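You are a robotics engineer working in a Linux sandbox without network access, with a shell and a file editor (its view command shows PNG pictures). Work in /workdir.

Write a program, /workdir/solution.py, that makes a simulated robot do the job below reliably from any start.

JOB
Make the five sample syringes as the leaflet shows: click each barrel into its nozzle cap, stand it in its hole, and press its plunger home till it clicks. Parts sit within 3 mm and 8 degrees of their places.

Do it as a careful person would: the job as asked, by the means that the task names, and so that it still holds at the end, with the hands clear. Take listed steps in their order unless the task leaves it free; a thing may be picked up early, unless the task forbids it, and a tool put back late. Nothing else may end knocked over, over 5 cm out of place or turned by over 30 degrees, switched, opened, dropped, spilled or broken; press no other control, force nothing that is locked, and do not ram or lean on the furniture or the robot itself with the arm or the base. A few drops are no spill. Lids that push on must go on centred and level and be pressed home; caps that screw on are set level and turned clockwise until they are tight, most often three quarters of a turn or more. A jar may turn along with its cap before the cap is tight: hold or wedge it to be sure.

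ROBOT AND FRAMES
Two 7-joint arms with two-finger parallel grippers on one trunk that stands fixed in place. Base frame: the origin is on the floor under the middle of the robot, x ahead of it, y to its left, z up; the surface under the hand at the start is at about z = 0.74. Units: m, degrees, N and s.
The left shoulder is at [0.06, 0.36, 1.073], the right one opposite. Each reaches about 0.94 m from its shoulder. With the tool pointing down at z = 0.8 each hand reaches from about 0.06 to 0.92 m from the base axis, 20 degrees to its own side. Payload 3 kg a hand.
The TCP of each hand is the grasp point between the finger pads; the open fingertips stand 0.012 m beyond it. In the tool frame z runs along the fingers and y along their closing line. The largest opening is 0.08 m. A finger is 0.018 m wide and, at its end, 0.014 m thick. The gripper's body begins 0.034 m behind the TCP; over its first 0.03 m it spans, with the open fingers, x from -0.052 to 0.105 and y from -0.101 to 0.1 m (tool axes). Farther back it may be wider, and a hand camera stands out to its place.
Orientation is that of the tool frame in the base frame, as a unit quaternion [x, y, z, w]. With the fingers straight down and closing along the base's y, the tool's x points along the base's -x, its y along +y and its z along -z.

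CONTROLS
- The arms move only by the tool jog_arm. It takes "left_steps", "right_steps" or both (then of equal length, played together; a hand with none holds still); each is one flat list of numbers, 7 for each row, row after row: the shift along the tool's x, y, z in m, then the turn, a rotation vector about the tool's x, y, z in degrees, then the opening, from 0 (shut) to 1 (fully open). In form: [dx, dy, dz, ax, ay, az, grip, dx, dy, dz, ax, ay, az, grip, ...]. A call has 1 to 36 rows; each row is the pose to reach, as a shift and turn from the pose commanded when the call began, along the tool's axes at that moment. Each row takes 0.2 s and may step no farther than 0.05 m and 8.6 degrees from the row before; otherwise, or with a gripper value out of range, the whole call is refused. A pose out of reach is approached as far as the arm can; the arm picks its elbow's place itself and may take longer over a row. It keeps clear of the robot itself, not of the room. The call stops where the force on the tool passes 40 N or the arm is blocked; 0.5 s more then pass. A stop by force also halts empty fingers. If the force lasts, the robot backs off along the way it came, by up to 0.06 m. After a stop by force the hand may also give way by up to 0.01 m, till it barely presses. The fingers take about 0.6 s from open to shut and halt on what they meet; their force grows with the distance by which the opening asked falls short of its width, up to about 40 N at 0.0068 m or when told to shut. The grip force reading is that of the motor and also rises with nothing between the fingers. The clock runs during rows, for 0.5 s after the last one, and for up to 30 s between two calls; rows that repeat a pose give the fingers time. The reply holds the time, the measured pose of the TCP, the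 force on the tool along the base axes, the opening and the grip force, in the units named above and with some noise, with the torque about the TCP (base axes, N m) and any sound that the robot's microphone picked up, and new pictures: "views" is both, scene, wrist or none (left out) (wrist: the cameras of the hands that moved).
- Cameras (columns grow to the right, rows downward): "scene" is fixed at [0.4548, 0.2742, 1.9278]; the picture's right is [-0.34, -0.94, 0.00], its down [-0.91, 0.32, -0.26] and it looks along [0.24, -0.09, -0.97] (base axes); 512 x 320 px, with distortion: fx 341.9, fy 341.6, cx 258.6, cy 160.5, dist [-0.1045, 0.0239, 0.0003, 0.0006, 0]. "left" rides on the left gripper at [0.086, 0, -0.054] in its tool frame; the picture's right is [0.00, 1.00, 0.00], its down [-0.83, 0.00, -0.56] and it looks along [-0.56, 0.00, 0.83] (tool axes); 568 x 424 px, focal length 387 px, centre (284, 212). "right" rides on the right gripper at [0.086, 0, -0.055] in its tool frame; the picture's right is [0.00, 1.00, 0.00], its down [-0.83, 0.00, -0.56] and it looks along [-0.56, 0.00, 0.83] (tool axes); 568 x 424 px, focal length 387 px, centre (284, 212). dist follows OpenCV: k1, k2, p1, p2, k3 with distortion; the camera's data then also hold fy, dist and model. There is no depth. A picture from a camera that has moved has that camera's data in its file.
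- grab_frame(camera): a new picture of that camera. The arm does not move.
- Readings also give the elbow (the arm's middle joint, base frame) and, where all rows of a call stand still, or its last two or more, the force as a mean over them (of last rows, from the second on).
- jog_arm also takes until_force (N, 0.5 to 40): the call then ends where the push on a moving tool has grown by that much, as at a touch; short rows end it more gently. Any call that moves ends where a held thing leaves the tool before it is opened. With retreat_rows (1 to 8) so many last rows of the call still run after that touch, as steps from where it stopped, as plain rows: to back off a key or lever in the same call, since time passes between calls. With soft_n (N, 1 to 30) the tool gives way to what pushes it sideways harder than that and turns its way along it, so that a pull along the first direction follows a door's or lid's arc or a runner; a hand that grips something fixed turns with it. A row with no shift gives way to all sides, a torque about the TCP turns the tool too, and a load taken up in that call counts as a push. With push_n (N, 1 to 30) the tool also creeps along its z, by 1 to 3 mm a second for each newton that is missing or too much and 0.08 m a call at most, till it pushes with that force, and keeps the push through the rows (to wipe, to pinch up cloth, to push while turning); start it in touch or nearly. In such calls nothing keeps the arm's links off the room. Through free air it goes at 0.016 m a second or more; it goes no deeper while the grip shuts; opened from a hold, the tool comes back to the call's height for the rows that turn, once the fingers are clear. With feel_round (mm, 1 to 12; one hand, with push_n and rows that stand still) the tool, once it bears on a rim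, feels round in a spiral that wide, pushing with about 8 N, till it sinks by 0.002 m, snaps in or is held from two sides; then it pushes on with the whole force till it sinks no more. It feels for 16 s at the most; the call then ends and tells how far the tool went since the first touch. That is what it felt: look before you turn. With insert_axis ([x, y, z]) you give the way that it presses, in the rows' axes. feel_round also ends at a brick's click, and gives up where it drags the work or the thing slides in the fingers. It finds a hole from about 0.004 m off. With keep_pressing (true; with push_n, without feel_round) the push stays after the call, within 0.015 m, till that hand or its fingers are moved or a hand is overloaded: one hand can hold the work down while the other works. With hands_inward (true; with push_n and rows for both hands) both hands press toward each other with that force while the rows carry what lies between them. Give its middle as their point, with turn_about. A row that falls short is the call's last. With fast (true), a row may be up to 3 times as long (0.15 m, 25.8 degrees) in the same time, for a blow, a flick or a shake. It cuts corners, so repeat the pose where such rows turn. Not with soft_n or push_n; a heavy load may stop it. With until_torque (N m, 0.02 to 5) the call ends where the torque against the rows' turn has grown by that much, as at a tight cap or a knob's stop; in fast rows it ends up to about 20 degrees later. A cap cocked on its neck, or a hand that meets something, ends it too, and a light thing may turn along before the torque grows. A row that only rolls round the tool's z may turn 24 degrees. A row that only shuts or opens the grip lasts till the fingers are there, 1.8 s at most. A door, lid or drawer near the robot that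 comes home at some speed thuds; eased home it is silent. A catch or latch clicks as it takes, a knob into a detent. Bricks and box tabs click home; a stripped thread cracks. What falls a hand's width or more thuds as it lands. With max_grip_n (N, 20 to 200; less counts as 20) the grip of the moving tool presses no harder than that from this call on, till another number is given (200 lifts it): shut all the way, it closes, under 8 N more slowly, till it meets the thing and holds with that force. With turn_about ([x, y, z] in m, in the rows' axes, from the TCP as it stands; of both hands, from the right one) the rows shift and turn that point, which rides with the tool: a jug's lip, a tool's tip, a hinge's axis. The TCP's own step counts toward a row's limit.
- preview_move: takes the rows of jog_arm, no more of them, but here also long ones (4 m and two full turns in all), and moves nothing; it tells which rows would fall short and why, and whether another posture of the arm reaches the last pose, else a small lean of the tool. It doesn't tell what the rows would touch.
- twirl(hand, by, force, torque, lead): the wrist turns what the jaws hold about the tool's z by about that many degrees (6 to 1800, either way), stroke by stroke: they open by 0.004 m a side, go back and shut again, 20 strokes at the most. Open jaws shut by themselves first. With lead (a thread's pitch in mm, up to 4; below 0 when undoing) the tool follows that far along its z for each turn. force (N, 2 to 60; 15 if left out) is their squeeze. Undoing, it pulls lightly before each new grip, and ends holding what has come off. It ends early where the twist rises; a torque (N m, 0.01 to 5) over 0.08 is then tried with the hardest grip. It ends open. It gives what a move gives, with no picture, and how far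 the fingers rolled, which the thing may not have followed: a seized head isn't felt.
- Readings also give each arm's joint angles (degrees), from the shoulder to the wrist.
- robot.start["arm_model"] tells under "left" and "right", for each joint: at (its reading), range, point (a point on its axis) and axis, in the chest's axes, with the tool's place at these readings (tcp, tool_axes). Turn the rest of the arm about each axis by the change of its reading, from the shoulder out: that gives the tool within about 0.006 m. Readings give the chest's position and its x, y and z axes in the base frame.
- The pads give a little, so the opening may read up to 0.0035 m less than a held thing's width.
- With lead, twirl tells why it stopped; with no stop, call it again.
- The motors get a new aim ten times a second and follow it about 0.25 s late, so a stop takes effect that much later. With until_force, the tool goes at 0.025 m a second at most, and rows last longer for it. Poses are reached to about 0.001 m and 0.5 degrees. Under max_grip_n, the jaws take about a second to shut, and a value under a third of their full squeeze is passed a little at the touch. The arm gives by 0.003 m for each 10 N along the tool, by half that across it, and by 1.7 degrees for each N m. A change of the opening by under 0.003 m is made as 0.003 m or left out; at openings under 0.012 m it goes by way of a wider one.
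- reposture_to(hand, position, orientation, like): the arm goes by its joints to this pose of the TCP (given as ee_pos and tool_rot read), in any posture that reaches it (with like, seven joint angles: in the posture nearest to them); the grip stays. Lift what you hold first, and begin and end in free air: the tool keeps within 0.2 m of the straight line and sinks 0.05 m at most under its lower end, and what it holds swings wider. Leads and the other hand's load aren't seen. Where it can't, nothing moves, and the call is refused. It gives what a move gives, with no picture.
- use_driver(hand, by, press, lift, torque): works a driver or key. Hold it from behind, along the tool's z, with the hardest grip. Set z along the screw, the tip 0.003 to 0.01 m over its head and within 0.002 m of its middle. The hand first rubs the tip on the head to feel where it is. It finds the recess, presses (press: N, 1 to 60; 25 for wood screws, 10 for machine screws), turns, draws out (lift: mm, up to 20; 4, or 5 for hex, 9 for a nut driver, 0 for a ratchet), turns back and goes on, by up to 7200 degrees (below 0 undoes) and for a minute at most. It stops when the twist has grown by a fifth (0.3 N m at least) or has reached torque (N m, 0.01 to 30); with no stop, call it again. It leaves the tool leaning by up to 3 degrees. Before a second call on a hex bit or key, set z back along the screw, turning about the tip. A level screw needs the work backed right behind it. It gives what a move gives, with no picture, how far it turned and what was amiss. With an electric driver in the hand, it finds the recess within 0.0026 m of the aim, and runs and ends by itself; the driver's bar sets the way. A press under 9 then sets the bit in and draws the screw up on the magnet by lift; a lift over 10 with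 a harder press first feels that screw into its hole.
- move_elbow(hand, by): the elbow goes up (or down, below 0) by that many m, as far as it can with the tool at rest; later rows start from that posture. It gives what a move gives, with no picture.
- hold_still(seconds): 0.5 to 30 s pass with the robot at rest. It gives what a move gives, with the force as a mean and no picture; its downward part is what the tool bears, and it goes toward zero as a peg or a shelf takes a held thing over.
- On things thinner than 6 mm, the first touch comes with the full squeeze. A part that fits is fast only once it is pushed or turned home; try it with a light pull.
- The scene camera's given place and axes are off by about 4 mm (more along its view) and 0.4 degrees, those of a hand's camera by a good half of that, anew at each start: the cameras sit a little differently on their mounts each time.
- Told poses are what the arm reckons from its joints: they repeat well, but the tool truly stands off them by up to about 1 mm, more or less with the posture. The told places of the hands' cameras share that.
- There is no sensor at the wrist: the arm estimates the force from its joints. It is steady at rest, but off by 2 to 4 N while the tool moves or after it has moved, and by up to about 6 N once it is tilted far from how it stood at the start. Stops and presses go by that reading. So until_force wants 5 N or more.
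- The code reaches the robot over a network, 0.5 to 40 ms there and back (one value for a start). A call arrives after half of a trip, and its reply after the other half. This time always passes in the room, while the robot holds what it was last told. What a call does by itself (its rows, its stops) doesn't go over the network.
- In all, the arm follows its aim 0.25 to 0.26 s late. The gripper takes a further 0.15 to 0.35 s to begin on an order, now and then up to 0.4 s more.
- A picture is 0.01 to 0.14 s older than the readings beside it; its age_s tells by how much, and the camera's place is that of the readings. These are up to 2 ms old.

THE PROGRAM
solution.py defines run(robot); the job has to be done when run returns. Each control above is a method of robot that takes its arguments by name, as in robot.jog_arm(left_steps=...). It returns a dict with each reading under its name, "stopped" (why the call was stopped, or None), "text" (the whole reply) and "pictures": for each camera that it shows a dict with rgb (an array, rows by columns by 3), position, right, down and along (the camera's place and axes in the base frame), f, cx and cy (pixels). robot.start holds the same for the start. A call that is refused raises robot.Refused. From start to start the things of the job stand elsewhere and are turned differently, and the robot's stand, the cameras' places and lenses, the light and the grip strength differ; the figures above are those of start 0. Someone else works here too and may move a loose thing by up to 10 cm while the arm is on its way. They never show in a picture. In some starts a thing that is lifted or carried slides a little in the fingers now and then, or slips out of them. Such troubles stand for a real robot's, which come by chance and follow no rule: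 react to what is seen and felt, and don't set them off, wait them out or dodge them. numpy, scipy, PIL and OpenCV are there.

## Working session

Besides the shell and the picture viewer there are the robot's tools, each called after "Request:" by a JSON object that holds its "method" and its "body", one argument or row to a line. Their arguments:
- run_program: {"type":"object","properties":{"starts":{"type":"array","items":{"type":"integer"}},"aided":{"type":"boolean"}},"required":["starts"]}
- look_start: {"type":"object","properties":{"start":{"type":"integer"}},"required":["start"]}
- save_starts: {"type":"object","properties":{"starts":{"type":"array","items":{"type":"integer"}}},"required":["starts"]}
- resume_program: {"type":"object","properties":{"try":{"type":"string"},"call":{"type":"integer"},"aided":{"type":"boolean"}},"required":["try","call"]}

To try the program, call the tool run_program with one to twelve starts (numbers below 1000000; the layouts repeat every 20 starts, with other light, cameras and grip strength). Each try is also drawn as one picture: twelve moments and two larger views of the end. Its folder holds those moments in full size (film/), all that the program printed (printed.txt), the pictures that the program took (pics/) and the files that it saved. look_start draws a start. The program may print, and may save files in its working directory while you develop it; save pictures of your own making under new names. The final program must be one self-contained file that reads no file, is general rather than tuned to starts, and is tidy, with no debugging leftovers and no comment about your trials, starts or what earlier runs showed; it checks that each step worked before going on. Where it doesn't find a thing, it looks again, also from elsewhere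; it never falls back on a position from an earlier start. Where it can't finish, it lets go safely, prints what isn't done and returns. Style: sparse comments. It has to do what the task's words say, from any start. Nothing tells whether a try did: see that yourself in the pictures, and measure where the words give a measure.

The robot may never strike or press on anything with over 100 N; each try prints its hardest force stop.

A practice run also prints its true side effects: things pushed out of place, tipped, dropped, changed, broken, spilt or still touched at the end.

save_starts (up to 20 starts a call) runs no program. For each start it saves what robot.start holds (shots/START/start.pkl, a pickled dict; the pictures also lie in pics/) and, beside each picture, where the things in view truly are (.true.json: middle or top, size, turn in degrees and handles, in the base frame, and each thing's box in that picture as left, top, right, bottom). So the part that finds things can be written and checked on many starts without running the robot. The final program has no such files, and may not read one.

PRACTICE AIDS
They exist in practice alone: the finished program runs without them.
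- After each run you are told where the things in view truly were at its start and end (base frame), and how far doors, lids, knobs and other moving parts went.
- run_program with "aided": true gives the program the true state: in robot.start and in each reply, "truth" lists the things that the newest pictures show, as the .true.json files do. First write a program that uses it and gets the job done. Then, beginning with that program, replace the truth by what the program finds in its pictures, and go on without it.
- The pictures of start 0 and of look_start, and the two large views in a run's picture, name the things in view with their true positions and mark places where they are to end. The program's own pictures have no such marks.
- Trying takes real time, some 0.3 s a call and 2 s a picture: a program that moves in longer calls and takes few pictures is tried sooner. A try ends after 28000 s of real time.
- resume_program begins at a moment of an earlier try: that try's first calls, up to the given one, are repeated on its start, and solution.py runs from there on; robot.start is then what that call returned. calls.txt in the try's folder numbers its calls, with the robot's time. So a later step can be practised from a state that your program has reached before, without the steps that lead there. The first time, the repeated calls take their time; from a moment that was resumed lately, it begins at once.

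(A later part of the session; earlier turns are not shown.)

View /workdir/view/a.png

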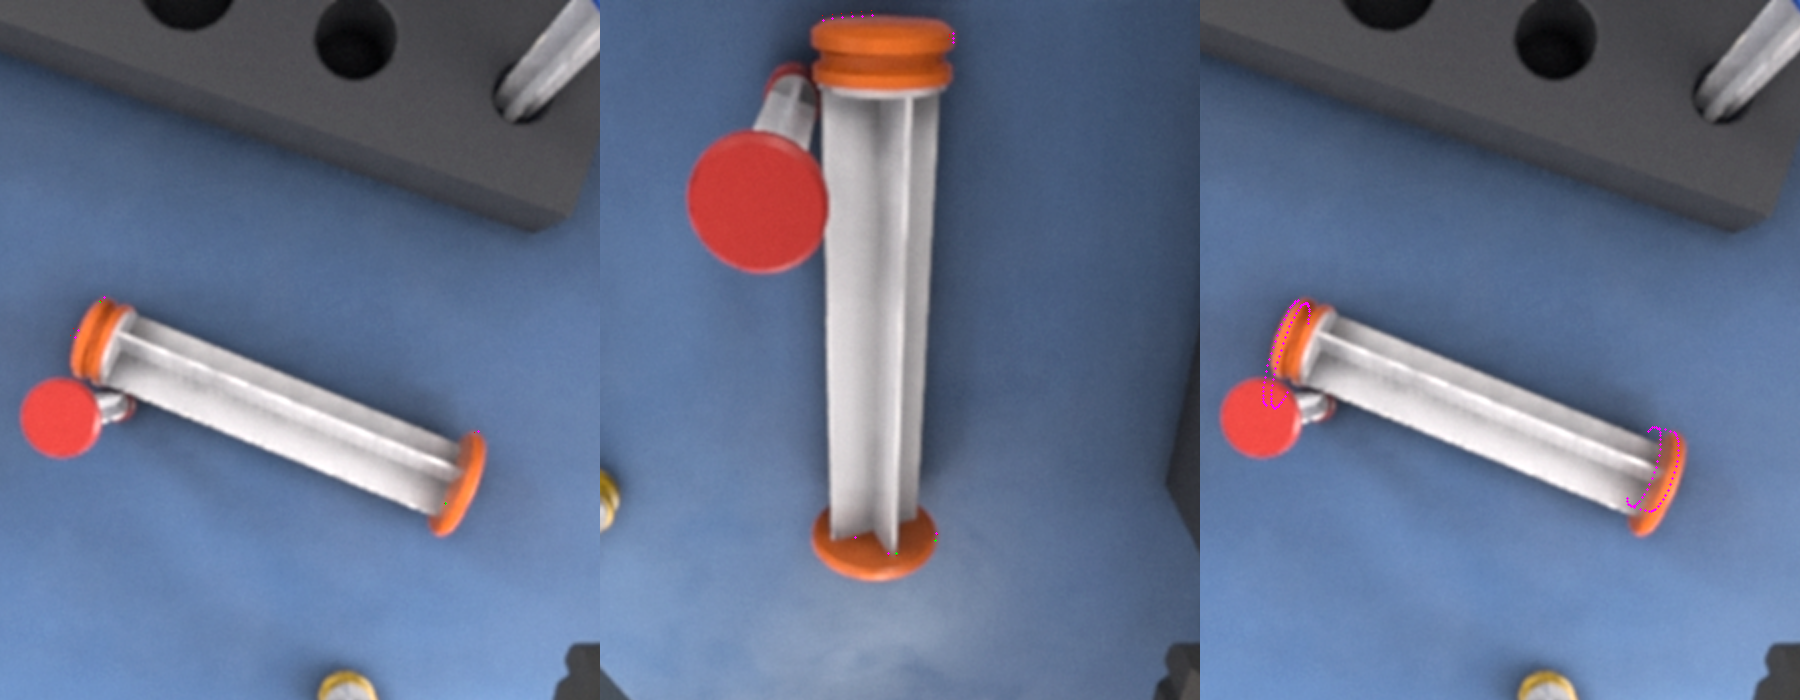

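```bash
cd /workdir && wc -l src/*.py && cat src/a_model.py src/b_vision.py
```

```text
   237 src/a_model.py
   267 src/b_vision.py
   265 src/b_wfind.py
   127 src/c_arm.py
   473 src/d_plan.py
   272 src/e_motion.py
   457 src/f_job.py
  2098 total
"""Assembles five sample syringes with two arms, guided by the hand cameras."""
import copy
import functools
import itertools

import cv2
import numpy as np
from scipy.sparse.csgraph import dijkstra
from scipy.spatial.transform import Rotation

MM = 1e-3
TABLE_Z = 0.74
UP = np.array([0.0, 0.0, 1.0])
HANDS = ("left", "right")
SIZES = ("5 ml", "10 ml", "20 ml", "30 ml", "60 ml")

# Surfaces: the five size colours come first. Each has a tint (RGB over its largest channel) and a brightness.
WHITE, GREY, DARK, HOLE, TABLE, PAPER, ROBOT = range(5, 12)
LOOKS = np.array([[1, .30, .31, .62], [.22, .47, 1, .65], [1, .83, .27, .75], [.35, 1, .58, .5], [1, .5, .22, .75],
                  [.93, .94, 1, .92], [.92, .92, 1, .5], [.88, .9, 1, .32], [.88, .9, 1, .08], [.57, .75, 1, .5],
                  [1, 1, .95, .5], [.95, .95, 1, .6]])
LABELS = np.array([0, 1, 2, 3, 4, WHITE, WHITE, DARK, DARK, TABLE, WHITE, WHITE])
CORNER, CELL = np.array([0.42, -0.86]), 4 * MM

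BARREL_L = np.array([78, 104, 110, 118, 136]) * MM
BODY_R = np.array([7.2, 8.9, 11.0, 12.8, 15.3]) * MM
FLANGE_R = BODY_R + 4.9 * MM
NOZZLE_R = np.array([1.75, 2.35, 2.95, 3.55, 4.15]) * MM
NOZZLE_L = 12 * MM
CAP_R = np.array([5.85, 6.45, 7.05, 7.65, 8.3]) * MM
CAP_L = 26 * MM
PLUNGER_L = BARREL_L + 1 * MM
PISTON_R = BODY_R - 1.05 * MM
DISC_R = BODY_R + 3 * MM
PITCH = 54 * MM
RACK_H = 64 * MM
CAPPED = 14 * MM  # the nozzle's tip over the foot of its clicked cap
SEATED = 18 * MM  # the same tip over the foot of the rack
PRESSED = 15 * MM  # the foot of the clicked plunger over that tip
TABLE_SPAN = np.array([[-0.22, -0.65], [0.3, 0.65]])  # the bench around the rack, which is bolted to it
LEAFLET_LEAN = 20


def unit(v):
    v = np.asarray(v, float)
    return v / np.maximum(np.linalg.norm(v, axis=-1, keepdims=True), 1e-12)


def spaced(low, high, step):
    return np.linspace(low, high, int(np.ceil((high - low) / step)) + 1)


def turn(rotvec):
    return Rotation.from_rotvec(rotvec).as_matrix()


def about(axis, degrees):
    return turn(np.asarray(axis, float) * np.radians(degrees))


def heading(degrees):
    return np.array([np.cos(np.radians(degrees)), np.sin(np.radians(degrees)), 0.0])


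def frame(z, x=None):
    z = unit(z)
    if x is None:
        x = np.eye(3)[np.argmin(abs(z))]
    x = unit(x - z * (z @ x))
    return np.column_stack([x, np.cross(z, x), z])


def pose(position=(0, 0, 0), rotation=None):
    T = np.eye(4)
    T[:3, 3] = position
    if rotation is not None:
        T[:3, :3] = rotation
    return T


def apply(T, points):
    return np.asarray(points) @ T[:3, :3].T + T[:3, 3]


def local(T, points):
    return (np.asarray(points) - T[:3, 3]) @ T[:3, :3]


def apply_all(poses, points):
    return points @ poses[:, :3, :3].transpose(0, 2, 1) + poses[:, None, :3, 3]


def swing(a, b):
    """The smallest turn that takes the direction a to b."""
    normal = np.cross(a, b)
    return turn(unit(normal) * np.arctan2(np.linalg.norm(normal), a @ b))


def difference(A, B):
    """The shift and the rotation vector in degrees, along the axes of A, that lead from pose A to B."""
    return local(A, B[:3, 3]), Rotation.from_matrix(A[:3, :3].T @ B[:3, :3]).as_rotvec(degrees=True)


def shifted(T, shift):
    T = np.array(T)
    T[..., :3, 3] += shift
    return T


DOWN = frame(-UP, np.array([-1.0, 0, 0]))
CAMERA = pose([0.0856, 0, -0.0546], frame([-0.562, 0, 0.827], np.array([0, 1.0, 0])))
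END_FOR_END = pose(UP * (CAP_L + 1.2 * MM), about([1, 0, 0], 180))


def box(low, high, surface=ROBOT):
    low, high = np.array(low) * MM, np.array(high) * MM
    return (low + high) / 2, (high - low) / 2, surface


class Thing:
    """A rigid body of rods along its z (z0, z1, radius, surface), boxes and holes (x, y, z, radius)."""

    def __init__(self, kind, size=None, rods=(), boxes=(), holes=()):
        self.kind, self.size = kind, size
        self.rods, self.boxes, self.holes = list(rods), list(boxes), list(holes)
        self.T = None
        self.hand = None

    def __str__(self):
        return self.kind if self.size is None else f"{SIZES[self.size]} {self.kind}"

    def at(self, T):
        other = copy.copy(self)
        other.T, other.hand = T, None
        return other

    def world(self, tools):
        return tools[self.hand] @ self.T if self.hand else self.T

    @property
    def top(self):
        return max(z1 for _, z1, _, _ in self.rods)

    @property
    def foot(self):
        return min(z0 for z0, _, _, _ in self.rods)

    @property
    def middle(self):
        return UP * (self.foot + self.top) / 2 if self.rods else self.boxes[0][0]

    @property
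    def place(self):
        return apply(self.T, self.middle)

    def below(self, rise):
        """How far the rods reach below the origin when the axis has that upward part."""
        flat = np.sqrt(np.maximum(1 - rise ** 2, 0))
        return np.max([r * flat - z * rise for z0, z1, r, _ in self.rods for z in (z0, z1)], 0)

    def skin(self, step):
        points = []
        for z0, z1, r, _ in self.rods:
            rings = [(z, r) for z in spaced(z0, z1, step)] + [(z, q) for z in (z0, z1) for q in np.arange(0, r, step)]
            points += [UP * z + q * heading(a) for z, q in rings for a in spaced(0, 360, 57 * step / max(q, 1e-4))[1:]]
        for centre, half, _ in self.boxes:
            cells = np.stack(np.meshgrid(*[spaced(-h, h, step) for h in half]), -1).reshape(-1, 3)
            points += list(centre + cells[(abs(cells) > half - 1e-6).any(1)])
        return np.array(points)

    def distance(self, points):
        """The distance of points from the thing, below zero inside it."""
        p = local(self.T, points)
        across = np.hypot(p[..., 0], p[..., 1])
        gaps = [np.stack([across - r, abs(p[..., 2] - (z0 + z1) / 2) - (z1 - z0) / 2], -1) for z0, z1, r, _ in self.rods]
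        gaps += [abs(p - centre) - half for centre, half, _ in self.boxes]
        return np.min([np.linalg.norm(np.maximum(g, 0), axis=-1) + np.minimum(g.max(-1), 0) for g in gaps], 0)


def make_barrel(i):
    top, r = BARREL_L[i], BODY_R[i]
    return Thing("barrel", i, rods=[(0.3 * MM, 12.35 * MM, NOZZLE_R[i], WHITE), (12.35 * MM, top - 14.5 * MM, r, WHITE),
                                    (top - 14.5 * MM, top - 5.4 * MM, r, i), (top - 5.4 * MM, top - 3.5 * MM, r, WHITE),
                                    (top - 3.5 * MM, top - 0.6 * MM, FLANGE_R[i], WHITE)])


def make_cap(i):
    return Thing("cap", i, rods=[(1.4 * MM, CAP_L - 0.2 * MM, CAP_R[i], i)], holes=[(0, 0, CAP_L - 1.15 * MM, CAP_R[i] - 3.65 * MM)])


def make_plunger(i):
    top = PLUNGER_L[i]
    return Thing("plunger", i, rods=[(1.6 * MM, 8 * MM, PISTON_R[i], i), (8 * MM, top - 3.5 * MM, 0.82 * PISTON_R[i], WHITE),
                                     (top - 3.5 * MM, top - 0.9 * MM, DISC_R[i], i)])


def make_rack():
    labels = [box((-30.1, 88 - 54 * i, 2), (-29, 128 - 54 * i, 18), i) for i in range(5)]
    posts = [box((-4.5, y - 4.5, 20), (4.5, y + 4.5, 67.5), ROBOT) for y in (-140, 140)]
    return Thing("rack", boxes=[box((-30, -150, 0), (30, 150, 20), GREY), box((-24, -150, 58), (24, 150, 64), GREY),
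                                box((-15, -170, 0), (15, 170, 4), GREY)] + labels + posts,
                 holes=[(0, (2 - i) * PITCH, 17 * MM, CAP_R[i] + 0.53 * MM) for i in range(5)])


def make_holder(kind, length, width, height, radii):
    return Thing(kind, boxes=[box((-width / 2, -length / 2, 0), (width / 2, length / 2, height), DARK)],
                 holes=[(0, (k - 2) * PITCH, (height - 0.8) * MM, r) for k, r in enumerate(radii)])


def make_holders():
    return [make_holder("cap holder", 260, 70, 18, CAP_R[[1, 4, 0, 2, 3]] + 0.7 * MM),
            make_holder("barrel holder", 270, 60, 36, BODY_R[[2, 0, 4, 3, 1]] + 0.9 * MM),
            make_holder("plunger holder", 270, 60, 34, PISTON_R[[1, 3, 4, 0, 2]] + 0.8 * MM)]


def make_leaflet():
    """The front sheet of the leaflet's stand, which leans back by LEAFLET_LEAN."""
    return Thing("leaflet", boxes=[box((0, -210, 0), (2, 210, 281), PAPER)])


def make_hand(width):
    half = width / 2 / MM
    boxes = [box((-22, -102, -62), (22, 102, -34)), box((-32, -104, -128), (32, 105, -62)),
             box((-75, -75, -150), (0, 0, -108)), box((-52, -17, -77), (-20, 17, -42)),
             box((78, -14, -80), (101, 14, -44)), box((101, -14, -78), (114, 14, -52)), box((20, -8, -98), (90, 8, -62))]
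    for side, (x, y0, y1, z0, z1) in itertools.product((1, -1), ((9, 0, 14.5, 0, 12), (9, 0, 20, -13, 0), (11, 7, 26, -34, -13))):
        low, high = sorted([side * (half + y0), side * (half + y1)])
        boxes.append(box((-x, low, z0), (x, high, z1)))
    return Thing("hand", rods=[(-0.29, -0.128, 0.047, ROBOT)], boxes=boxes)


@functools.lru_cache(None)
def hand_skin(millimetres, coarse=1):
    hand = make_hand(millimetres * MM)
    pieces = ((Thing("wrist", rods=hand.rods), 14), (Thing("palm", boxes=hand.boxes[:-6]), 9), (Thing("fingers", boxes=hand.boxes[-6:]), 4.5))
    points = np.vstack([piece.skin(coarse * step * MM) for piece, step in pieces])
    return points[hand.at(np.eye(4)).distance(points) > -0.5 * MM]


def features(rgb):
    top = np.maximum(rgb.max(-1, keepdims=True), 1.0)
    return np.concatenate([(rgb + 6) / (top + 6), 0.45 * np.log((top + 6) / 255)], -1)


NOMINAL = np.column_stack([LOOKS[:, :3], 0.45 * np.log(LOOKS[:, 3])])


def classify(rgb):
    """Labels each pixel as a size colour, TABLE, WHITE or DARK, judged against the table around it."""
    h, s, v = cv2.split(cv2.cvtColor(cv2.GaussianBlur(rgb, (0, 0), 0.7) / 255, cv2.COLOR_RGB2HSV))
    table = (abs(h - 216) < 10) & (s > 0.3) & (s < 0.54)
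    sums = cv2.resize(np.dstack([s * table, v * table, table]), None, fx=0.125, fy=0.125, interpolation=cv2.INTER_AREA)
    sums = cv2.GaussianBlur(sums, (0, 0), 5) + 0.02 * sums.mean((0, 1)) + 1e-4 * np.array([0.42, 0.5, 1])
    table_s, table_v = cv2.split(cv2.resize(sums[..., :2] / sums[..., 2:], h.shape[::-1]))
    labels = np.where(v > 0.83 * table_v, WHITE, DARK).astype(np.uint8)
    lit = v > 0.25 * table_v
    labels[lit & (abs(h - 218) < 14) & (s > 0.27)] = TABLE
    vivid = (s > table_s + 0.13) | ((s > table_s + 0.03) & (s * v > 1.55 * table_s * table_v))
    for size, (hue, spread, strong) in enumerate(((356, 14, s > 0.38), (223, 12, vivid), (53, 15, s > 0.3),
                                                  (145, 30, s > 0.3), (24, 14, s > 0.35))):
        labels[lit & (abs((h - hue + 180) % 360 - 180) < spread) & strong] = size
    return labels


class Camera:
    """A hand camera: its place in the tool frame, refined as it works, and its white balance from the open pads."""

    def __init__(self, hand, picture):
        self.hand, self.mount = hand, CAMERA.copy()
        pads = picture["rgb"][335:385, np.r_[75:125, 445:495]].reshape(-1, 3)
        cast = pads[pads.max(1) < 245].sum(0) + 1.0
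        self.gain = cast.max() / cast


class View:
    """A hand camera's picture with the tool poses, the finger opening and the other arm's shape at its time."""

    def __init__(self, camera, picture, tools, width, other_arm):
        self.camera, self.hand, self.tools, self.width, self.other_arm = camera, camera.hand, dict(tools), width, other_arm
        balanced = (picture["rgb"] * camera.gain).astype(np.float32)
        self.rgb = np.minimum(balanced, 255)
        self.f = picture["f"]
        self.centre = np.array([picture["cx"], picture["cy"]]) - 0.5
        self.surfaces = classify(np.where(balanced.min(-1, keepdims=True) > 200, self.rgb, balanced))

    @property
    def T(self):
        return self.tools[self.hand] @ self.camera.mount

    @property
    def eye(self):
        return self.T[:3, 3]

    def moved(self, shift):
        other = copy.copy(self)
        other.tools = {**self.tools, self.hand: shifted(self.tools[self.hand], shift)}
        return other

    def project(self, points):
        q = local(self.T, points)
        return q[..., :2] / np.maximum(q[..., 2:], 1e-3) * self.f + self.centre

    def rays(self, uv):
        q = (np.asarray(uv, float) - self.centre) / self.f
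        return unit(np.concatenate([q, np.ones_like(q[..., :1])], -1) @ self.T[:3, :3].T)

    def surface_at(self, uv):
        u, v = np.moveaxis(np.clip(np.rint(uv), 0, np.array(self.surfaces.shape[::-1]) - 1).astype(int), -1, 0)
        return self.surfaces[v, u]

    def shows(self, uv, border=4):
        """Tells which pixels lie in the picture and clear of the camera's own fingers."""
        rows, columns = self.rgb.shape[:2]
        u, v = uv[..., 0], uv[..., 1]
        gap = self.width / 2
        inner = (gap - 2.5 * MM) * self.f / 0.108 - border
        outer = (gap + 18 * MM) * self.f / 0.098 + border + 1.1 * np.maximum(v - 320, 0)
        aside = abs(u - self.centre[0])
        fingers = (v > 302 - border) & (aside > inner) & (aside < outer)
        return (u > border) & (u < columns - 1 - border) & (v > border) & (v < rows - 1 - border) & ~fingers


def sample(image, uv):
    flat = np.asarray(uv, np.float32).reshape(-1, 1, 2)
    parts = [cv2.remap(image, flat[k:k + 30000], None, cv2.INTER_LINEAR, borderMode=cv2.BORDER_REPLICATE)
             for k in range(0, len(flat), 30000)]
    return np.concatenate(parts).reshape(uv.shape[:-1] + image.shape[2:])


def cast(things, tools, eye, rays):
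    """Returns, for each ray, the distance, the index of the thing (-1: the table) and the surface it meets."""
    reach = np.where(rays[:, 2] < -1e-3, (TABLE_Z - 4 * MM - eye[2]) / np.minimum(rays[:, 2], -1e-3), 9.0)
    owner, surface = np.full(len(rays), -1), np.full(len(rays), TABLE)
    for k, thing in enumerate(things):
        T = thing.world(tools)
        o, d = local(T, eye), rays @ T[:3, :3]
        d = np.where(abs(d) < 1e-9, 1e-9, d)
        spans = []
        if thing.rods:
            a, b = (d[:, :2] ** 2).sum(1), d[:, :2] @ o[:2]
        for z0, z1, r, s in thing.rods:
            square = b * b - a * (o[:2] @ o[:2] - r * r)
            if square.max(initial=-1) > 0:
                root = np.where(square > 0, np.sqrt(abs(square)), -1)
                t0, t1 = (z0 - o[2]) / d[:, 2], (z1 - o[2]) / d[:, 2]
                spans.append((np.maximum((-b - root) / a, np.minimum(t0, t1)),
                              np.minimum((root - b) / a, np.maximum(t0, t1)), s))
        for centre, half, s in thing.boxes:
            middle, extent = (centre - o) / d, half / abs(d)
            spans.append(((middle - extent).max(1), (middle + extent).min(1), s))
        for enter, leave, s in spans:
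            hit = (enter < leave) & (enter > 0) & (enter < reach)
            reach[hit], owner[hit], surface[hit] = enter[hit], k, s
    return reach, owner, surface


def outline(thing, eye, step):
    """Points on the thing's edges and silhouette as seen from `eye` (all in its frame): point, tangent, tag."""
    rows = []

    def add(points, tangents, tag):
        rows.append(np.column_stack([points, np.broadcast_to(tangents, points.shape), np.full(len(points), tag)]))

    def line(a, b, tag, inset, spacing):
        length = np.linalg.norm(b - a)
        t = np.linspace(inset, length - inset, max(1, int(length / spacing))) / length
        add(a + t[:, None] * (b - a), unit(b - a), tag)

    def circle(centre, r, tag):
        a = np.linspace(0, 2 * np.pi, max(10, int(2 * np.pi * r / step)), endpoint=False)
        radial = np.column_stack([np.cos(a), np.sin(a), 0 * a])
        add(centre + r * radial, np.cross(UP, radial), tag)

    away, bearing = np.hypot(*eye[:2]), np.degrees(np.arctan2(eye[1], eye[0]))
    for k, (z0, z1, r, s) in enumerate(thing.rods):
        if thing.kind == "plunger" and s == WHITE:
            continue
        circle(UP * z0, r, 10 * k)
        circle(UP * z1, r, 10 * k + 1)
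        if away > r and z1 - z0 > 2.8 * MM:
            for side in (1, -1):
                radial = r * heading(bearing + side * np.degrees(np.arccos(r / away)))
                line(radial + UP * z0, radial + UP * z1, 10 * k + 2, 1.3 * MM, step)
    for k, (centre, half, _) in enumerate(thing.boxes):
        for axis, a, b in itertools.product(range(3), (1, -1), (1, -1)):
            if half[axis] > 2.5 * MM:
                line(centre + half * np.roll([-1, a, b], axis), centre + half * np.roll([1, a, b], axis), 100 + k,
                     1.5 * MM, step * (3 if half[axis] > 0.05 else 1))
    for k, (x, y, z, r) in enumerate(thing.holes):
        if eye[2] > z + 0.3 * np.hypot(eye[0] - x, eye[1] - y):
            circle(np.array([x, y, z]), r, -1 - k)
    rows = np.vstack(rows)
    return rows[:, :3], rows[:, 3:6], rows[:, 6].astype(int)


def match_edges(view, thing, others, reach):
    """Finds the thing's visible edges within `reach` pixels of where its pose puts them."""
    T, eye = thing.world(view.tools), view.eye
    distance = max(np.linalg.norm(T[:3, 3] - eye), 0.1)
    own, tangents, tags = outline(thing, local(T, eye), 3.5 * distance / view.f)
    points = apply(T, own)
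    uv = view.project(points)
    keep = view.shows(uv, reach + 2)
    if not keep.any():
        return None
    own, points, tangents, tags, uv = own[keep], points[keep], tangents[keep] @ T[:3, :3].T, tags[keep], uv[keep]
    along = unit(view.project(points + 1e-4 * tangents) - uv)
    normal = along[:, ::-1] * [1, -1]
    scene = [thing] + [o for o in others if o is not thing] + view.other_arm
    depth, owner, surface = (x.reshape(4, -1) for x in cast(
        scene, view.tools, eye, view.rays(np.vstack([uv + t * normal for t in (-0.5, 0.5, -2, 2)]))))
    span = np.linalg.norm(points - eye, axis=1)
    hidden = (depth[:2] < span - np.where(owner[:2] == 0, 0.02, 0.002)).any(0) | (depth[:2] < span - 0.003).all(0)
    for k in np.unique(tags[tags < 0]):
        rim = tags == k
        inward = ((view.project(apply(T, thing.holes[-1 - k][:3])) - uv[rim]) * normal[rim]).sum(1) > 0
        for side in (0, 2):
            surface[side + inward, np.flatnonzero(rim)] = HOLE
    contrast = NOMINAL[surface[1]] - NOMINAL[surface[0]]
    contrast[tags < 0, :3] = 0
    keep = (~hidden & (owner[:2] == 0).any(0) & (np.linalg.norm(contrast, axis=1) > 0.15)
            & (surface[:2] == surface[2:]).all(0) & (surface != ROBOT).all(0))
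    if not keep.any():
        return None
    own, tags, uv, along, normal, contrast = (x[keep] for x in (own, tags, uv, along, normal, contrast))
    surface = surface[:2, keep]

    t = np.arange(-2 * int(reach) - 6, 2 * int(reach) + 7) / 2
    grid = uv[:, None, None] + t[:, None, None] * normal[:, None, None] + np.array([-1, 0, 1])[:, None] * along[:, None, None]
    rgb = sample(view.rgb, grid).mean(2)
    look = features(rgb)
    before, after = (look[:, 1:-11] + look[:, 3:-9]) / 2, (look[:, 9:-3] + look[:, 11:-1]) / 2
    change = (look[:, 8:-4] - look[:, 4:-8] + after - before) / 2
    # Along shallow rays the table glares or ends, so the contrast may lie either way.
    shallow = (view.rays(uv)[:, 2:] > -0.75) & (tags >= 0)[:, None]
    strength = np.maximum(np.einsum("ntk,nk->nt", change, unit(contrast)), 0.7 * shallow * np.linalg.norm(change, axis=2))
    stray = sum(((side[..., :3] - NOMINAL[s, None, :3]) ** 2).sum(-1) * (s <= WHITE)[:, None]
                for side, s in zip((before, after), surface))
    merit = strength * np.exp(-stray / 0.5) * np.exp(-0.35 * (t[6:-6] / reach) ** 2)
    rows, best = np.arange(len(uv)), merit.argmax(1)
    found = (merit[rows, best] > 0.07) & (best > 0) & (best < merit.shape[1] - 1)
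    near = rgb[rows[:, None], best[:, None] + np.arange(13)]
    level = np.einsum("ntk,nk->nt", near, unit(near[:, 9:12].mean(1) - near[:, 1:4].mean(1)))
    slope = level[:, 2:] - level[:, :-2]
    peak = 2 + slope[:, 2:-2].argmax(1)
    weight = np.maximum(slope - 0.4 * slope[rows, peak, None], 0) * (abs(np.arange(11) - peak[:, None]) <= 3) + 1e-9
    shift = t[6 + best] + ((weight * np.arange(11)).sum(1) / weight.sum(1) - 5) / 2
    bright = np.clip((near[:, 9:12].mean((1, 2)) - near[:, 1:4].mean((1, 2))) / 100, -1, 1)
    worth = np.minimum(12 / (tags[:, None] == tags).sum(1), 1) if thing.rods else np.ones(len(tags))
    return dict(own=own[found], normal=normal[found], uv=(uv + shift[:, None] * normal)[found], worth=worth[found],
                weight=np.minimum(merit[rows, best] / 0.25, 1)[found], bright=bright[found], expected=worth.sum())


def fit(free, views, others=(), reaches=(6, 3, 2), mounts=None, drift=0.0):
    """Fits poses to the edges in the views.

    `free` maps each thing to the spread allowed for its shift and turn along the base axes (the tool's if it is
    held); `mounts` does so for the cameras, and `drift` for the place of the hand in each view. Returns, for each
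    thing, how much of its edge was met and how much was expected.
    """
    things = list(free)
    cameras = list({v.hand: v.camera for v in views}.values()) if mounts is not None else []
    first_view = 6 * len(things) + 6 * len(cameras)
    per_view = [[d, d, d, 0.3] for d in np.broadcast_to(drift, len(views))]
    spread = np.concatenate([free[t] for t in things] + [mounts] * len(cameras) + per_view) + 1e-7
    total = np.zeros(len(spread))
    for reach in reaches:
        matches = [(i, j, match_edges(v, t, others, reach)) for i, t in enumerate(things) for j, v in enumerate(views)]
        matches = [m for m in matches if m[2]]
        for scale in (reach / 2, reach / 3, reach / 4, reach / 4):
            H, g = np.diag(spread ** -2.0), total / spread ** 2
            for i, j, m in matches:
                thing, view = things[i], views[j]
                T, C = thing.world(view.tools), view.T
                points = apply(T, m["own"])
                q = local(C, points)
                at = first_view + 4 * j
                m["miss"] = ((view.project(points) - m["uv"]) * m["normal"]).sum(1) + total[at + 3] * m["bright"]
                pull = view.f / q[:, 2:] * np.column_stack([m["normal"], -(m["normal"] * q[:, :2]).sum(1) / q[:, 2]])
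                push = pull @ C[:3, :3].T
                carrier = view.tools[thing.hand] if thing.hand else pose(thing.place)
                axes, pivot = carrier[:3, :3], carrier[:3, 3]
                J = [push @ axes, np.cross(points - pivot, push) @ axes, -push * (thing.hand != view.hand), m["bright"]]
                index = [*range(6 * i, 6 * i + 6), *range(at, at + 4)]
                if cameras:
                    J += [-pull, -np.cross(q, pull)]
                    start = 6 * (len(things) + cameras.index(view.camera))
                    index += range(start, start + 6)
                J = np.column_stack(J)
                w = m["weight"] / (1 + (m["miss"] / scale) ** 2) ** 2 / 0.8 ** 2
                H[np.ix_(index, index)] += J.T @ (J * w[:, None])
                g[index] += J.T @ (w * m["miss"])
            step = -spread * np.linalg.solve(H * np.outer(spread, spread), g * spread)
            total += step
            for thing, s in zip(things, step[:6 * len(things)].reshape(-1, 6)):
                pivot = np.zeros(3) if thing.hand else thing.place
                thing.T = pose(pivot + s[:3], turn(s[3:])) @ shifted(thing.T, -pivot)
            for camera, s in zip(cameras, step[6 * len(things):first_view].reshape(-1, 6)):
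                camera.mount = camera.mount @ pose(s[:3], turn(s[3:]))
            views = [view.moved(s[:3]) for view, s in zip(views, step[first_view:].reshape(-1, 4))]
    met = {t: np.zeros(2) for t in things}
    for i, _, m in matches:
        met[things[i]] += m["worth"] @ (abs(m["miss"]) < 1), m["expected"]
    return met
```

```bash
cd /workdir && cat src/b_wfind.py && cat t3.py mk.py
```

```text
def presence(thing, views, others):
    """For the thing's coloured and its plain parts: the pixels that speak for it, and those that could."""
    counts = np.zeros((2, 2))
    others = [o for o in others if o is not thing]
    skin = thing.skin(0.02)
    for view in views:
        uv = view.project(apply(thing.world(view.tools), skin))
        if not view.shows(uv).any():
            continue
        low, high = np.maximum(uv.min(0) - 5, 0), np.minimum(uv.max(0) + 5, view.surfaces.shape[::-1])
        step = max(1, np.sqrt(np.prod(high - low) / 2000))
        uv = np.stack(np.meshgrid(*[np.arange(a, b, step) for a, b in zip(low, high)]), -1).reshape(-1, 2)
        depth, owner, own = cast([thing], view.tools, view.eye, view.rays(uv))
        uv, depth, own = (x[(owner == 0) & view.shows(uv)] for x in (uv, depth, LABELS[own]))
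        behind, _, other = cast(others + view.other_arm, view.tools, view.eye, view.rays(uv))
        seen, other = view.surface_at(uv), LABELS[other]
        telling = (depth < behind) & (own != other)
        agrees = (seen == own) | (np.isin(seen, (WHITE, DARK)) & (own >= WHITE) & (seen != other))
        for k, part in enumerate((own < WHITE, own >= WHITE)):
            counts[:, k] += step ** 2 * np.array([(telling & part & agrees).sum(), (telling & part).sum()])
    return counts


def share(hits, total, doubt, guess=0.0):
    return (hits + guess * doubt) / (total + doubt)


def likeness(part, views, others, doubt=25):
    """From 0 to 1: how well the views agree with the part's colours, or do not speak against them."""
    return share(*presence(part, views, others), np.array([doubt, 200]), 1).prod()


def overhead(views, height, unseen):
    """Averages the views' fixture masks on a level plane: a grid of CELL from CORNER."""
    cells = np.dstack([np.indices((190, 430)).transpose(1, 2, 0) * CELL + CORNER, np.full((190, 430), TABLE_Z + height)])
    total, count = 1e-3 * unseen, 1e-3
    for view in views:
        uv = view.project(cells)
        shown = view.shows(uv)[..., None]
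        layers = cv2.blur(np.dstack(fixture_masks(view)).astype(np.float32), (3, 3))
        total, count = total + np.atleast_3d(sample(layers, uv)) * shown, count + shown
    return (total / count).astype(np.float32)


def fixture_masks(view):
    value = cv2.blur(view.rgb.max(-1), (3, 3))
    holes = value < 0.55 * cv2.morphologyEx(value, cv2.MORPH_CLOSE, np.ones((45, 45)))
    return view.surfaces != TABLE, view.surfaces == DARK, holes & (view.surfaces == DARK)


def fixture_template(thing, yaw):
    """Weights for the layers of fixture_masks around a fixture that is turned by `yaw`."""
    x, y = np.moveaxis((np.indices((131, 131)).transpose(1, 2, 0) - 65) * CELL @ about(UP, yaw)[:2, :2], -1, 0)

    def block(half_x, half_y, shift=0.0):
        return np.clip(np.minimum(half_x - abs(x - shift), half_y - abs(y)) / CELL + 0.5, 0, 1)

    def mean(mask):
        return mask / mask.sum()

    if thing.kind == "leaflet":
        sheet = block(0.035, 0.21, 0.035)
        edge = mean(block(0.006, 0.21, 0.006)) - mean(block(0.006, 0.21, -0.006))
        ends = mean(block(0.012, 0.25, 0.012) - block(0.012, 0.22, 0.012))
        return [mean(sheet) + edge - 0.5 * ends, 0 * x, 0 * x]
    half = thing.boxes[1 if thing.kind == "rack" else 0][1]
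    face = block(half[0], half[1])
    rim = mean(block(half[0] + 0.016, half[1] + 0.016) - face)
    if thing.kind == "rack":
        return [1.5 * mean(face) - 1.5 * rim, -0.7 * mean(face), -mean(face)]
    holes = sum(np.clip((r - np.hypot(x - hx, y - hy)) / CELL + 0.5, 0, 1) for hx, hy, _, r in thing.holes)
    return [0.5 * mean(face) - 0.5 * rim, 0.3 * mean(face), (2 * holes - face) / holes.sum()]


def find_fixture(thing, views, others):
    """Finds the rack, a holder or the leaflet by its look from above; returns the pose or None."""
    height = {"leaflet": 0, "rack": RACK_H}.get(thing.kind, 2 * thing.boxes[0][1][2])
    layers = overhead(views, height, 1 if thing.kind == "rack" else 0.5)
    lean = about([0, 1, 0], LEAFLET_LEAN * (thing.kind == "leaflet"))
    guesses = []
    for yaw in np.arange(-180, 180, 4) if "holder" in thing.kind else np.arange(-45, 46, 3):
        score = sum(cv2.filter2D(layers[..., k], -1, w.astype(np.float32)) for k, w in enumerate(fixture_template(thing, yaw)))
        for _ in range(2):
            i, j = np.unravel_index(score.argmax(), score.shape)
            T = pose([*(CORNER + CELL * np.array([i, j])), TABLE_Z], about(UP, yaw) @ lean)
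            if all(o.distance(T[:3, 3] + 0.01 * UP) > 0 for o in others if o.boxes):
                guesses.append((score[i, j], T))
            score[max(i - 10, 0):i + 10, max(j - 25, 0):j + 25] = -9
    results = []
    for T in distinct(guesses, np.array([[0, 0.13, 0], [0, -0.13, 0]]), 0.03, 6):
        trial = thing.at(T)
        met = fit({trial: [0.006, 0.006, 0, 0, 0, 0.05]}, views, others, (9, 5, 3, 2), drift=0.002)[trial]
        results.append((share(*met, 40), trial.T))
        if len(results) >= 2 and max(r[0] for r in results) > 0.55:
            break
    quality, T = max(results, key=lambda r: r[0], default=(0, None))
    find_fixture.q = sorted([r[0] for r in results])[::-1]
    return T if quality > 0.4 else None


def distinct(guesses, marks, apart, count):
    """The best poses among (score, pose) pairs that put the marks in different places."""
    chosen = []
    for _, T in sorted(guesses, key=lambda g: -g[0]):
        if len(chosen) < count and all(abs(apply(T, marks) - apply(C, marks)).max() > apart for C in chosen):
            chosen.append(T)
    return chosen


def colour_spots(size, views, others):
    """Points at which rays through patches of a size's colour meet, apart from those on known things."""
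    eyes, rays = [], []
    for view in views:
        _, _, stats, centres = cv2.connectedComponentsWithStats((view.surfaces == size).astype(np.uint8))
        found = view.rays(centres[1:][(stats[1:, 4] >= 7) & view.shows(centres[1:])])
        rays += list(found)
        eyes += [view.eye] * len(found)
    if len(rays) < 2:
        return []
    eyes, rays = np.array(eyes), np.array(rays)
    a, b = np.triu_indices(len(rays), 1)
    base, normal = eyes[b] - eyes[a], np.cross(rays[a], rays[b])
    sine2 = np.maximum((normal ** 2).sum(1), 1e-9)
    ends = [eyes[k] + rays[k] * ((np.cross(base, rays[m]) * normal).sum(1) / sine2)[:, None] for k, m in ((a, b), (b, a))]
    points = (ends[0] + ends[1]) / 2
    keep = ((np.linalg.norm(ends[0] - ends[1], axis=1) < 0.011) & (sine2 > 0.015) & (np.linalg.norm(base, axis=1) > 0.02)
            & (points[:, 2] > TABLE_Z - 0.01) & (points[:, 2] < TABLE_Z + 0.2))
    for other in others:
        keep &= other.distance(points) > (0.02 if other.kind == "leaflet" else 0.003 if other.size == size else -0.004)
    points, spots = points[keep], []
    while len(points) and len(spots) < 25:
        near = np.linalg.norm(points[:, None] - points, axis=2) < 0.011
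        group = near[near.sum(1).argmax()]
        spots.append(np.median(points[group], 0))
        points = points[~group]
    return spots


def resting_rise(part):
    """The upward part of the axis of a part that lies on the table."""
    rises = np.linspace(-0.15, 0.15, 301)
    return rises[np.argmin(part.below(rises) + rises * part.middle[2])]


def part_guesses(part, spot, views, others):
    """Scored poses that put the part's topmost coloured piece on the spot: upright, lying or leaning."""
    mark = max((z0 + z1) / 2 for z0, z1, _, s in part.rods if s == part.size)
    rest = resting_rise(part)
    slants = [(rest, 30)] if part.kind == "cap" else [(rest, 4)] + [(r, 6) for r in np.sin(np.radians(np.arange(-36, 85, 6)))]
    axes = np.array([UP, -UP] + [heading(a) * np.sqrt(1 - r * r) + r * UP for r, step in slants for a in range(0, 360, step)])
    origins = spot - mark * axes
    air = origins[:, 2] - part.below(axes[:, 2]) - TABLE_Z
    settled = ((abs(axes[:, 2]) == 1) | (axes[:, 2] == rest)) & (abs(air) < 0.012)
    probes = origins[:, None] + axes[:, None] * np.linspace(part.foot + 0.002, part.top - 0.002, 10)[:, None]
    worth = np.full(ROBOT + 1, 0.4)
    worth[[TABLE, WHITE, part.size]] = 0, 0.3 if part.kind == "cap" else 0.9, 1
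    total, count = np.zeros(probes.shape[:2]), np.zeros(probes.shape[:2])
    for view in views:
        if view.shows(view.project(spot), -100):
            uv = view.project(probes)
            shown = view.shows(uv)
            total, count = total + worth[view.surface_at(uv)] * shown, count + shown
    score = share(total, count, 0.3, 0.5).mean(1) + 0.1 * settled + 0.3 * settled * (axes[:, 2] == 1)
    possible = settled | ((air > -0.008) & (air < 0.07))
    for other in others:
        if other.distance(spot) < 0.15:
            possible &= other.distance(probes[:, 3:]).min(1) > -0.003
    origins[:, 2] -= air * settled
    best = [k for k in np.argsort(-score) if possible[k]]
    return [(score[k], pose(origins[k], frame(axes[k]))) for k in best[:12]]


def find_part(part, views, others, hunches=()):
    """Finds a barrel, cap or plunger from its colour or near one of some likely poses; returns the pose or None."""
    results = []
    ends = UP * np.array([[part.foot], [part.top]])
    groups = [part_guesses(part, spot, views, others) for spot in colour_spots(part.size, views, others)]
    for guesses in [[(1, T) for T in hunches]] + sorted(filter(None, groups), key=lambda g: -g[0][0])[:8]:
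        for T in distinct([g for g in guesses if g[0] > 0.5], ends, 0.005 if part.kind == "cap" else 0.012, 5):
            trial = part.at(T)
            near = [v for v in views if v.shows(v.project(apply(T, ends))).any()]
            around = [o for o in others if o.distance(trial.place) < 0.15]
            if share(*presence(trial, near, around), 10, 0.3)[0] < 0.12:
                continue
            met = fit({trial: [0.004] * 3 + [0.08] * 3}, near, around, (7, 4, 2, 2), drift=0.0004)[trial]
            colour, plain = share(*presence(trial, near, around), 20, np.array([0.3, 1]))
            results.append((colour * plain * share(*met, 6), trial.T))
        if results and max(r[0] for r in results) > 0.5:
            break
    quality, T = max(results, key=lambda r: r[0], default=(0, None))
    find_part.q = [quality] + sorted([r[0] for r in results if abs(r[1] - T)[:3, 2:].max() > 0.1])[::-1][:2]
    if quality < 0.25:
        return None
    found = part.at(T)
    if part.kind == "cap" and bore_votes(found, views, others) < 0:
        found.T = T @ END_FOR_END
    return settle(found)


def freedom(thing):
    """The spread of the shift and turn by which a resting thing's pose may be off."""
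    if thing.boxes:
        return [2 * MM, 2 * MM, 0, 0, 0, 0.005]
    if thing.T[2, 2] == 1:
        return [2 * MM, 2 * MM, 0, 0, 0, 0]
    if abs(thing.T[2, 2] - resting_rise(thing)) < 1e-3:
        return [2 * MM, 2 * MM, 0, 0, 0, 0.05]
    return [1 * MM] * 3 + [0.015] * 3


def find_nearby(part, views, others):
    """The pose of a part that may have rolled or slid a little way, or sunk flat onto the table."""
    def support(trial):
        hits, total = presence(trial, views, others)
        return (2 * hits - total) @ [1, 0.3]

    trials, results = [part.at(part.T)], []
    shifts = [(x, y, 0) for x, y in itertools.product(np.arange(-3, 4) * 5.5 * MM, repeat=2)]
    propped = abs(part.T[2, 2]) < 0.5 and part.place[2] > part.at(flattened(part)).place[2] + 1 * MM
    for T in [part.T] + [flattened(part)] * bool(propped):
        trials += sorted((part.at(shifted(T, shift)) for shift in shifts), key=support)[-3:]
    for trial in trials:
        met = fit({trial: freedom(trial)}, views, others, (7, 4, 2))[trial]
        results.append((share(*met, 6) * likeness(trial, views, others), trial.T))
    quality, T = max(results, key=lambda r: r[0])
    return T if quality > max(results[0][0] + 0.1, 0.35) else results[0][1]


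def bore_votes(cap, views, others):
    """Above zero if the views show the dark bore at the cap's top, below zero if at its foot."""
    votes = 0.0
    for view, (z, sign) in itertools.product(views, ((cap.top, 1), (cap.foot, -1))):
        points = apply(cap.T, [UP * z] + [UP * z + 0.82 * CAP_R[cap.size] * heading(a) for a in range(0, 360, 45)])
        facing, uv = sign * unit(view.eye - points[0]) @ cap.T[:3, 2], view.project(points)
        if facing > 0.45 and view.shows(uv).all() and unhidden(points, view.eye, others, view.tools).all():
            value = sample(view.rgb, uv).max(-1)
            votes += sign * facing * np.clip(4 * (0.7 - value[0] / np.median(value[1:])), -1, 1)
    return votes


def unhidden(points, eye, things, tools):
    return cast(things, tools, eye, unit(points - eye))[0] > np.linalg.norm(points - eye, axis=1) - 3 * MM


def settle(part):
    """The part's pose, set exactly onto the table if it stands or lies there."""
    axis, rest = part.T[:3, 2], resting_rise(part)
    if axis[2] > 0.985 and abs(part.T[2, 3] - TABLE_Z) < 2.5 * MM and part.kind != "barrel":
        return pose([*part.place[:2], TABLE_Z])
    flat = flattened(part)
    if abs(axis[2] - rest) * part.top < 2.5 * MM and abs(part.at(flat).place[2] - part.place[2]) < 1.5 * MM:
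        return flat
    return shifted(part.T, max(TABLE_Z + part.below(axis[2]) - part.T[2, 3], 0) * UP)


def flattened(part):
    return lying(part, part.place, np.degrees(np.arctan2(part.T[1, 2], part.T[0, 2])))


def lying(part, spot, azimuth):
    rise = resting_rise(part)
    axis = heading(azimuth) * np.sqrt(1 - rise ** 2) + rise * UP
    return pose([*(spot[:2] - axis[:2] * part.middle[2]), TABLE_Z + part.below(rise)], frame(axis))
from dev import *
R=Run('021_start500'); j=R.step(31); p=j.by['60 ml plunger']; print(p.place,p.T[:3,2])
print([ (t['centre'],t['tilt']) for t in R.V[135]['truth'] if t['name']=='plunger' and t['size'][2]>.13])
oth=j.scene.others(p)
for ns in ([131,132,133,134],[135],[135,136]):
    V=[R.view(n) for n in ns]
    flat=lying(p,p.place,np.degrees(np.arctan2(p.T[1,2],p.T[0,2])))
    for T in (p.T,flat):
        t=p.at(T); met=fit({t:freedom(t)},V,oth,(7,4,2))[t]; print(ns,t.place,met,share(*met,6),likeness(t,V,oth))
    T=find_part(p,V,oth); print(' find',T is not None and p.at(T).place,'nearby',p.at(find_nearby(p,V,oth)).place)
t=true_things([t for t in R.V[135]['truth'] if t['name']=='plunger'])['60 ml plunger']; print(t.place,t.T[:3,2])
V=[R.view(135),R.view(136)]; t=p.at(flattened(t)); ims=[draw(v,[t],oth) for v in V]; met=fit({t:freedom(t)},V,oth,(7,4,2))[t]; print(t.place,t.T[:3,2],met,likeness(t,V,oth))
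grid([i[:700,300:900] for i in ims+[overlay(V[0],[t],2)]],3,'a.png')
"""mk.py [final] | [stop=N] [from=RUNDIR:STEP] [extra.py]"""
import sys,glob,pickle,base64
def meta(d):
    f=open(d+'/meta.pkl','rb'); o=[]
    try:
        while 1: o.append(pickle.load(f))
    except Exception: return o
if __name__=='__main__':
    s=''.join(open(f).read() for f in sorted(glob.glob('/workdir/src/*.py')))
    if 'final' not in sys.argv:
        s+=open('/workdir/dbg.py').read()
        for a in sys.argv[1:]:
            if a.startswith('stop='): s+='\nSTOP=%s\n'%a[5:]
            elif a.startswith('from='):
                d,k=a[5:].split(':'); d=glob.glob('/workdir/runs/'+d)[0]; st=[x for t,x in meta(d) if t=='step' and x['k']==int(k)][0]
                s+='\nSTATE=%r\n'%base64.b64encode(pickle.dumps(st)).decode(); print(d,'call',st['call'])
            else: s+=open(a).read()
    else:
        s=s.replace('\n    def note(self, *args):\n        pass\n','')
        s=''.join(l for l in s.splitlines(True) if 'self.note(' not in l and '.q = ' not in l)
    compile(s,'s','exec'); open('/workdir/solution.py','w').write(s)
```

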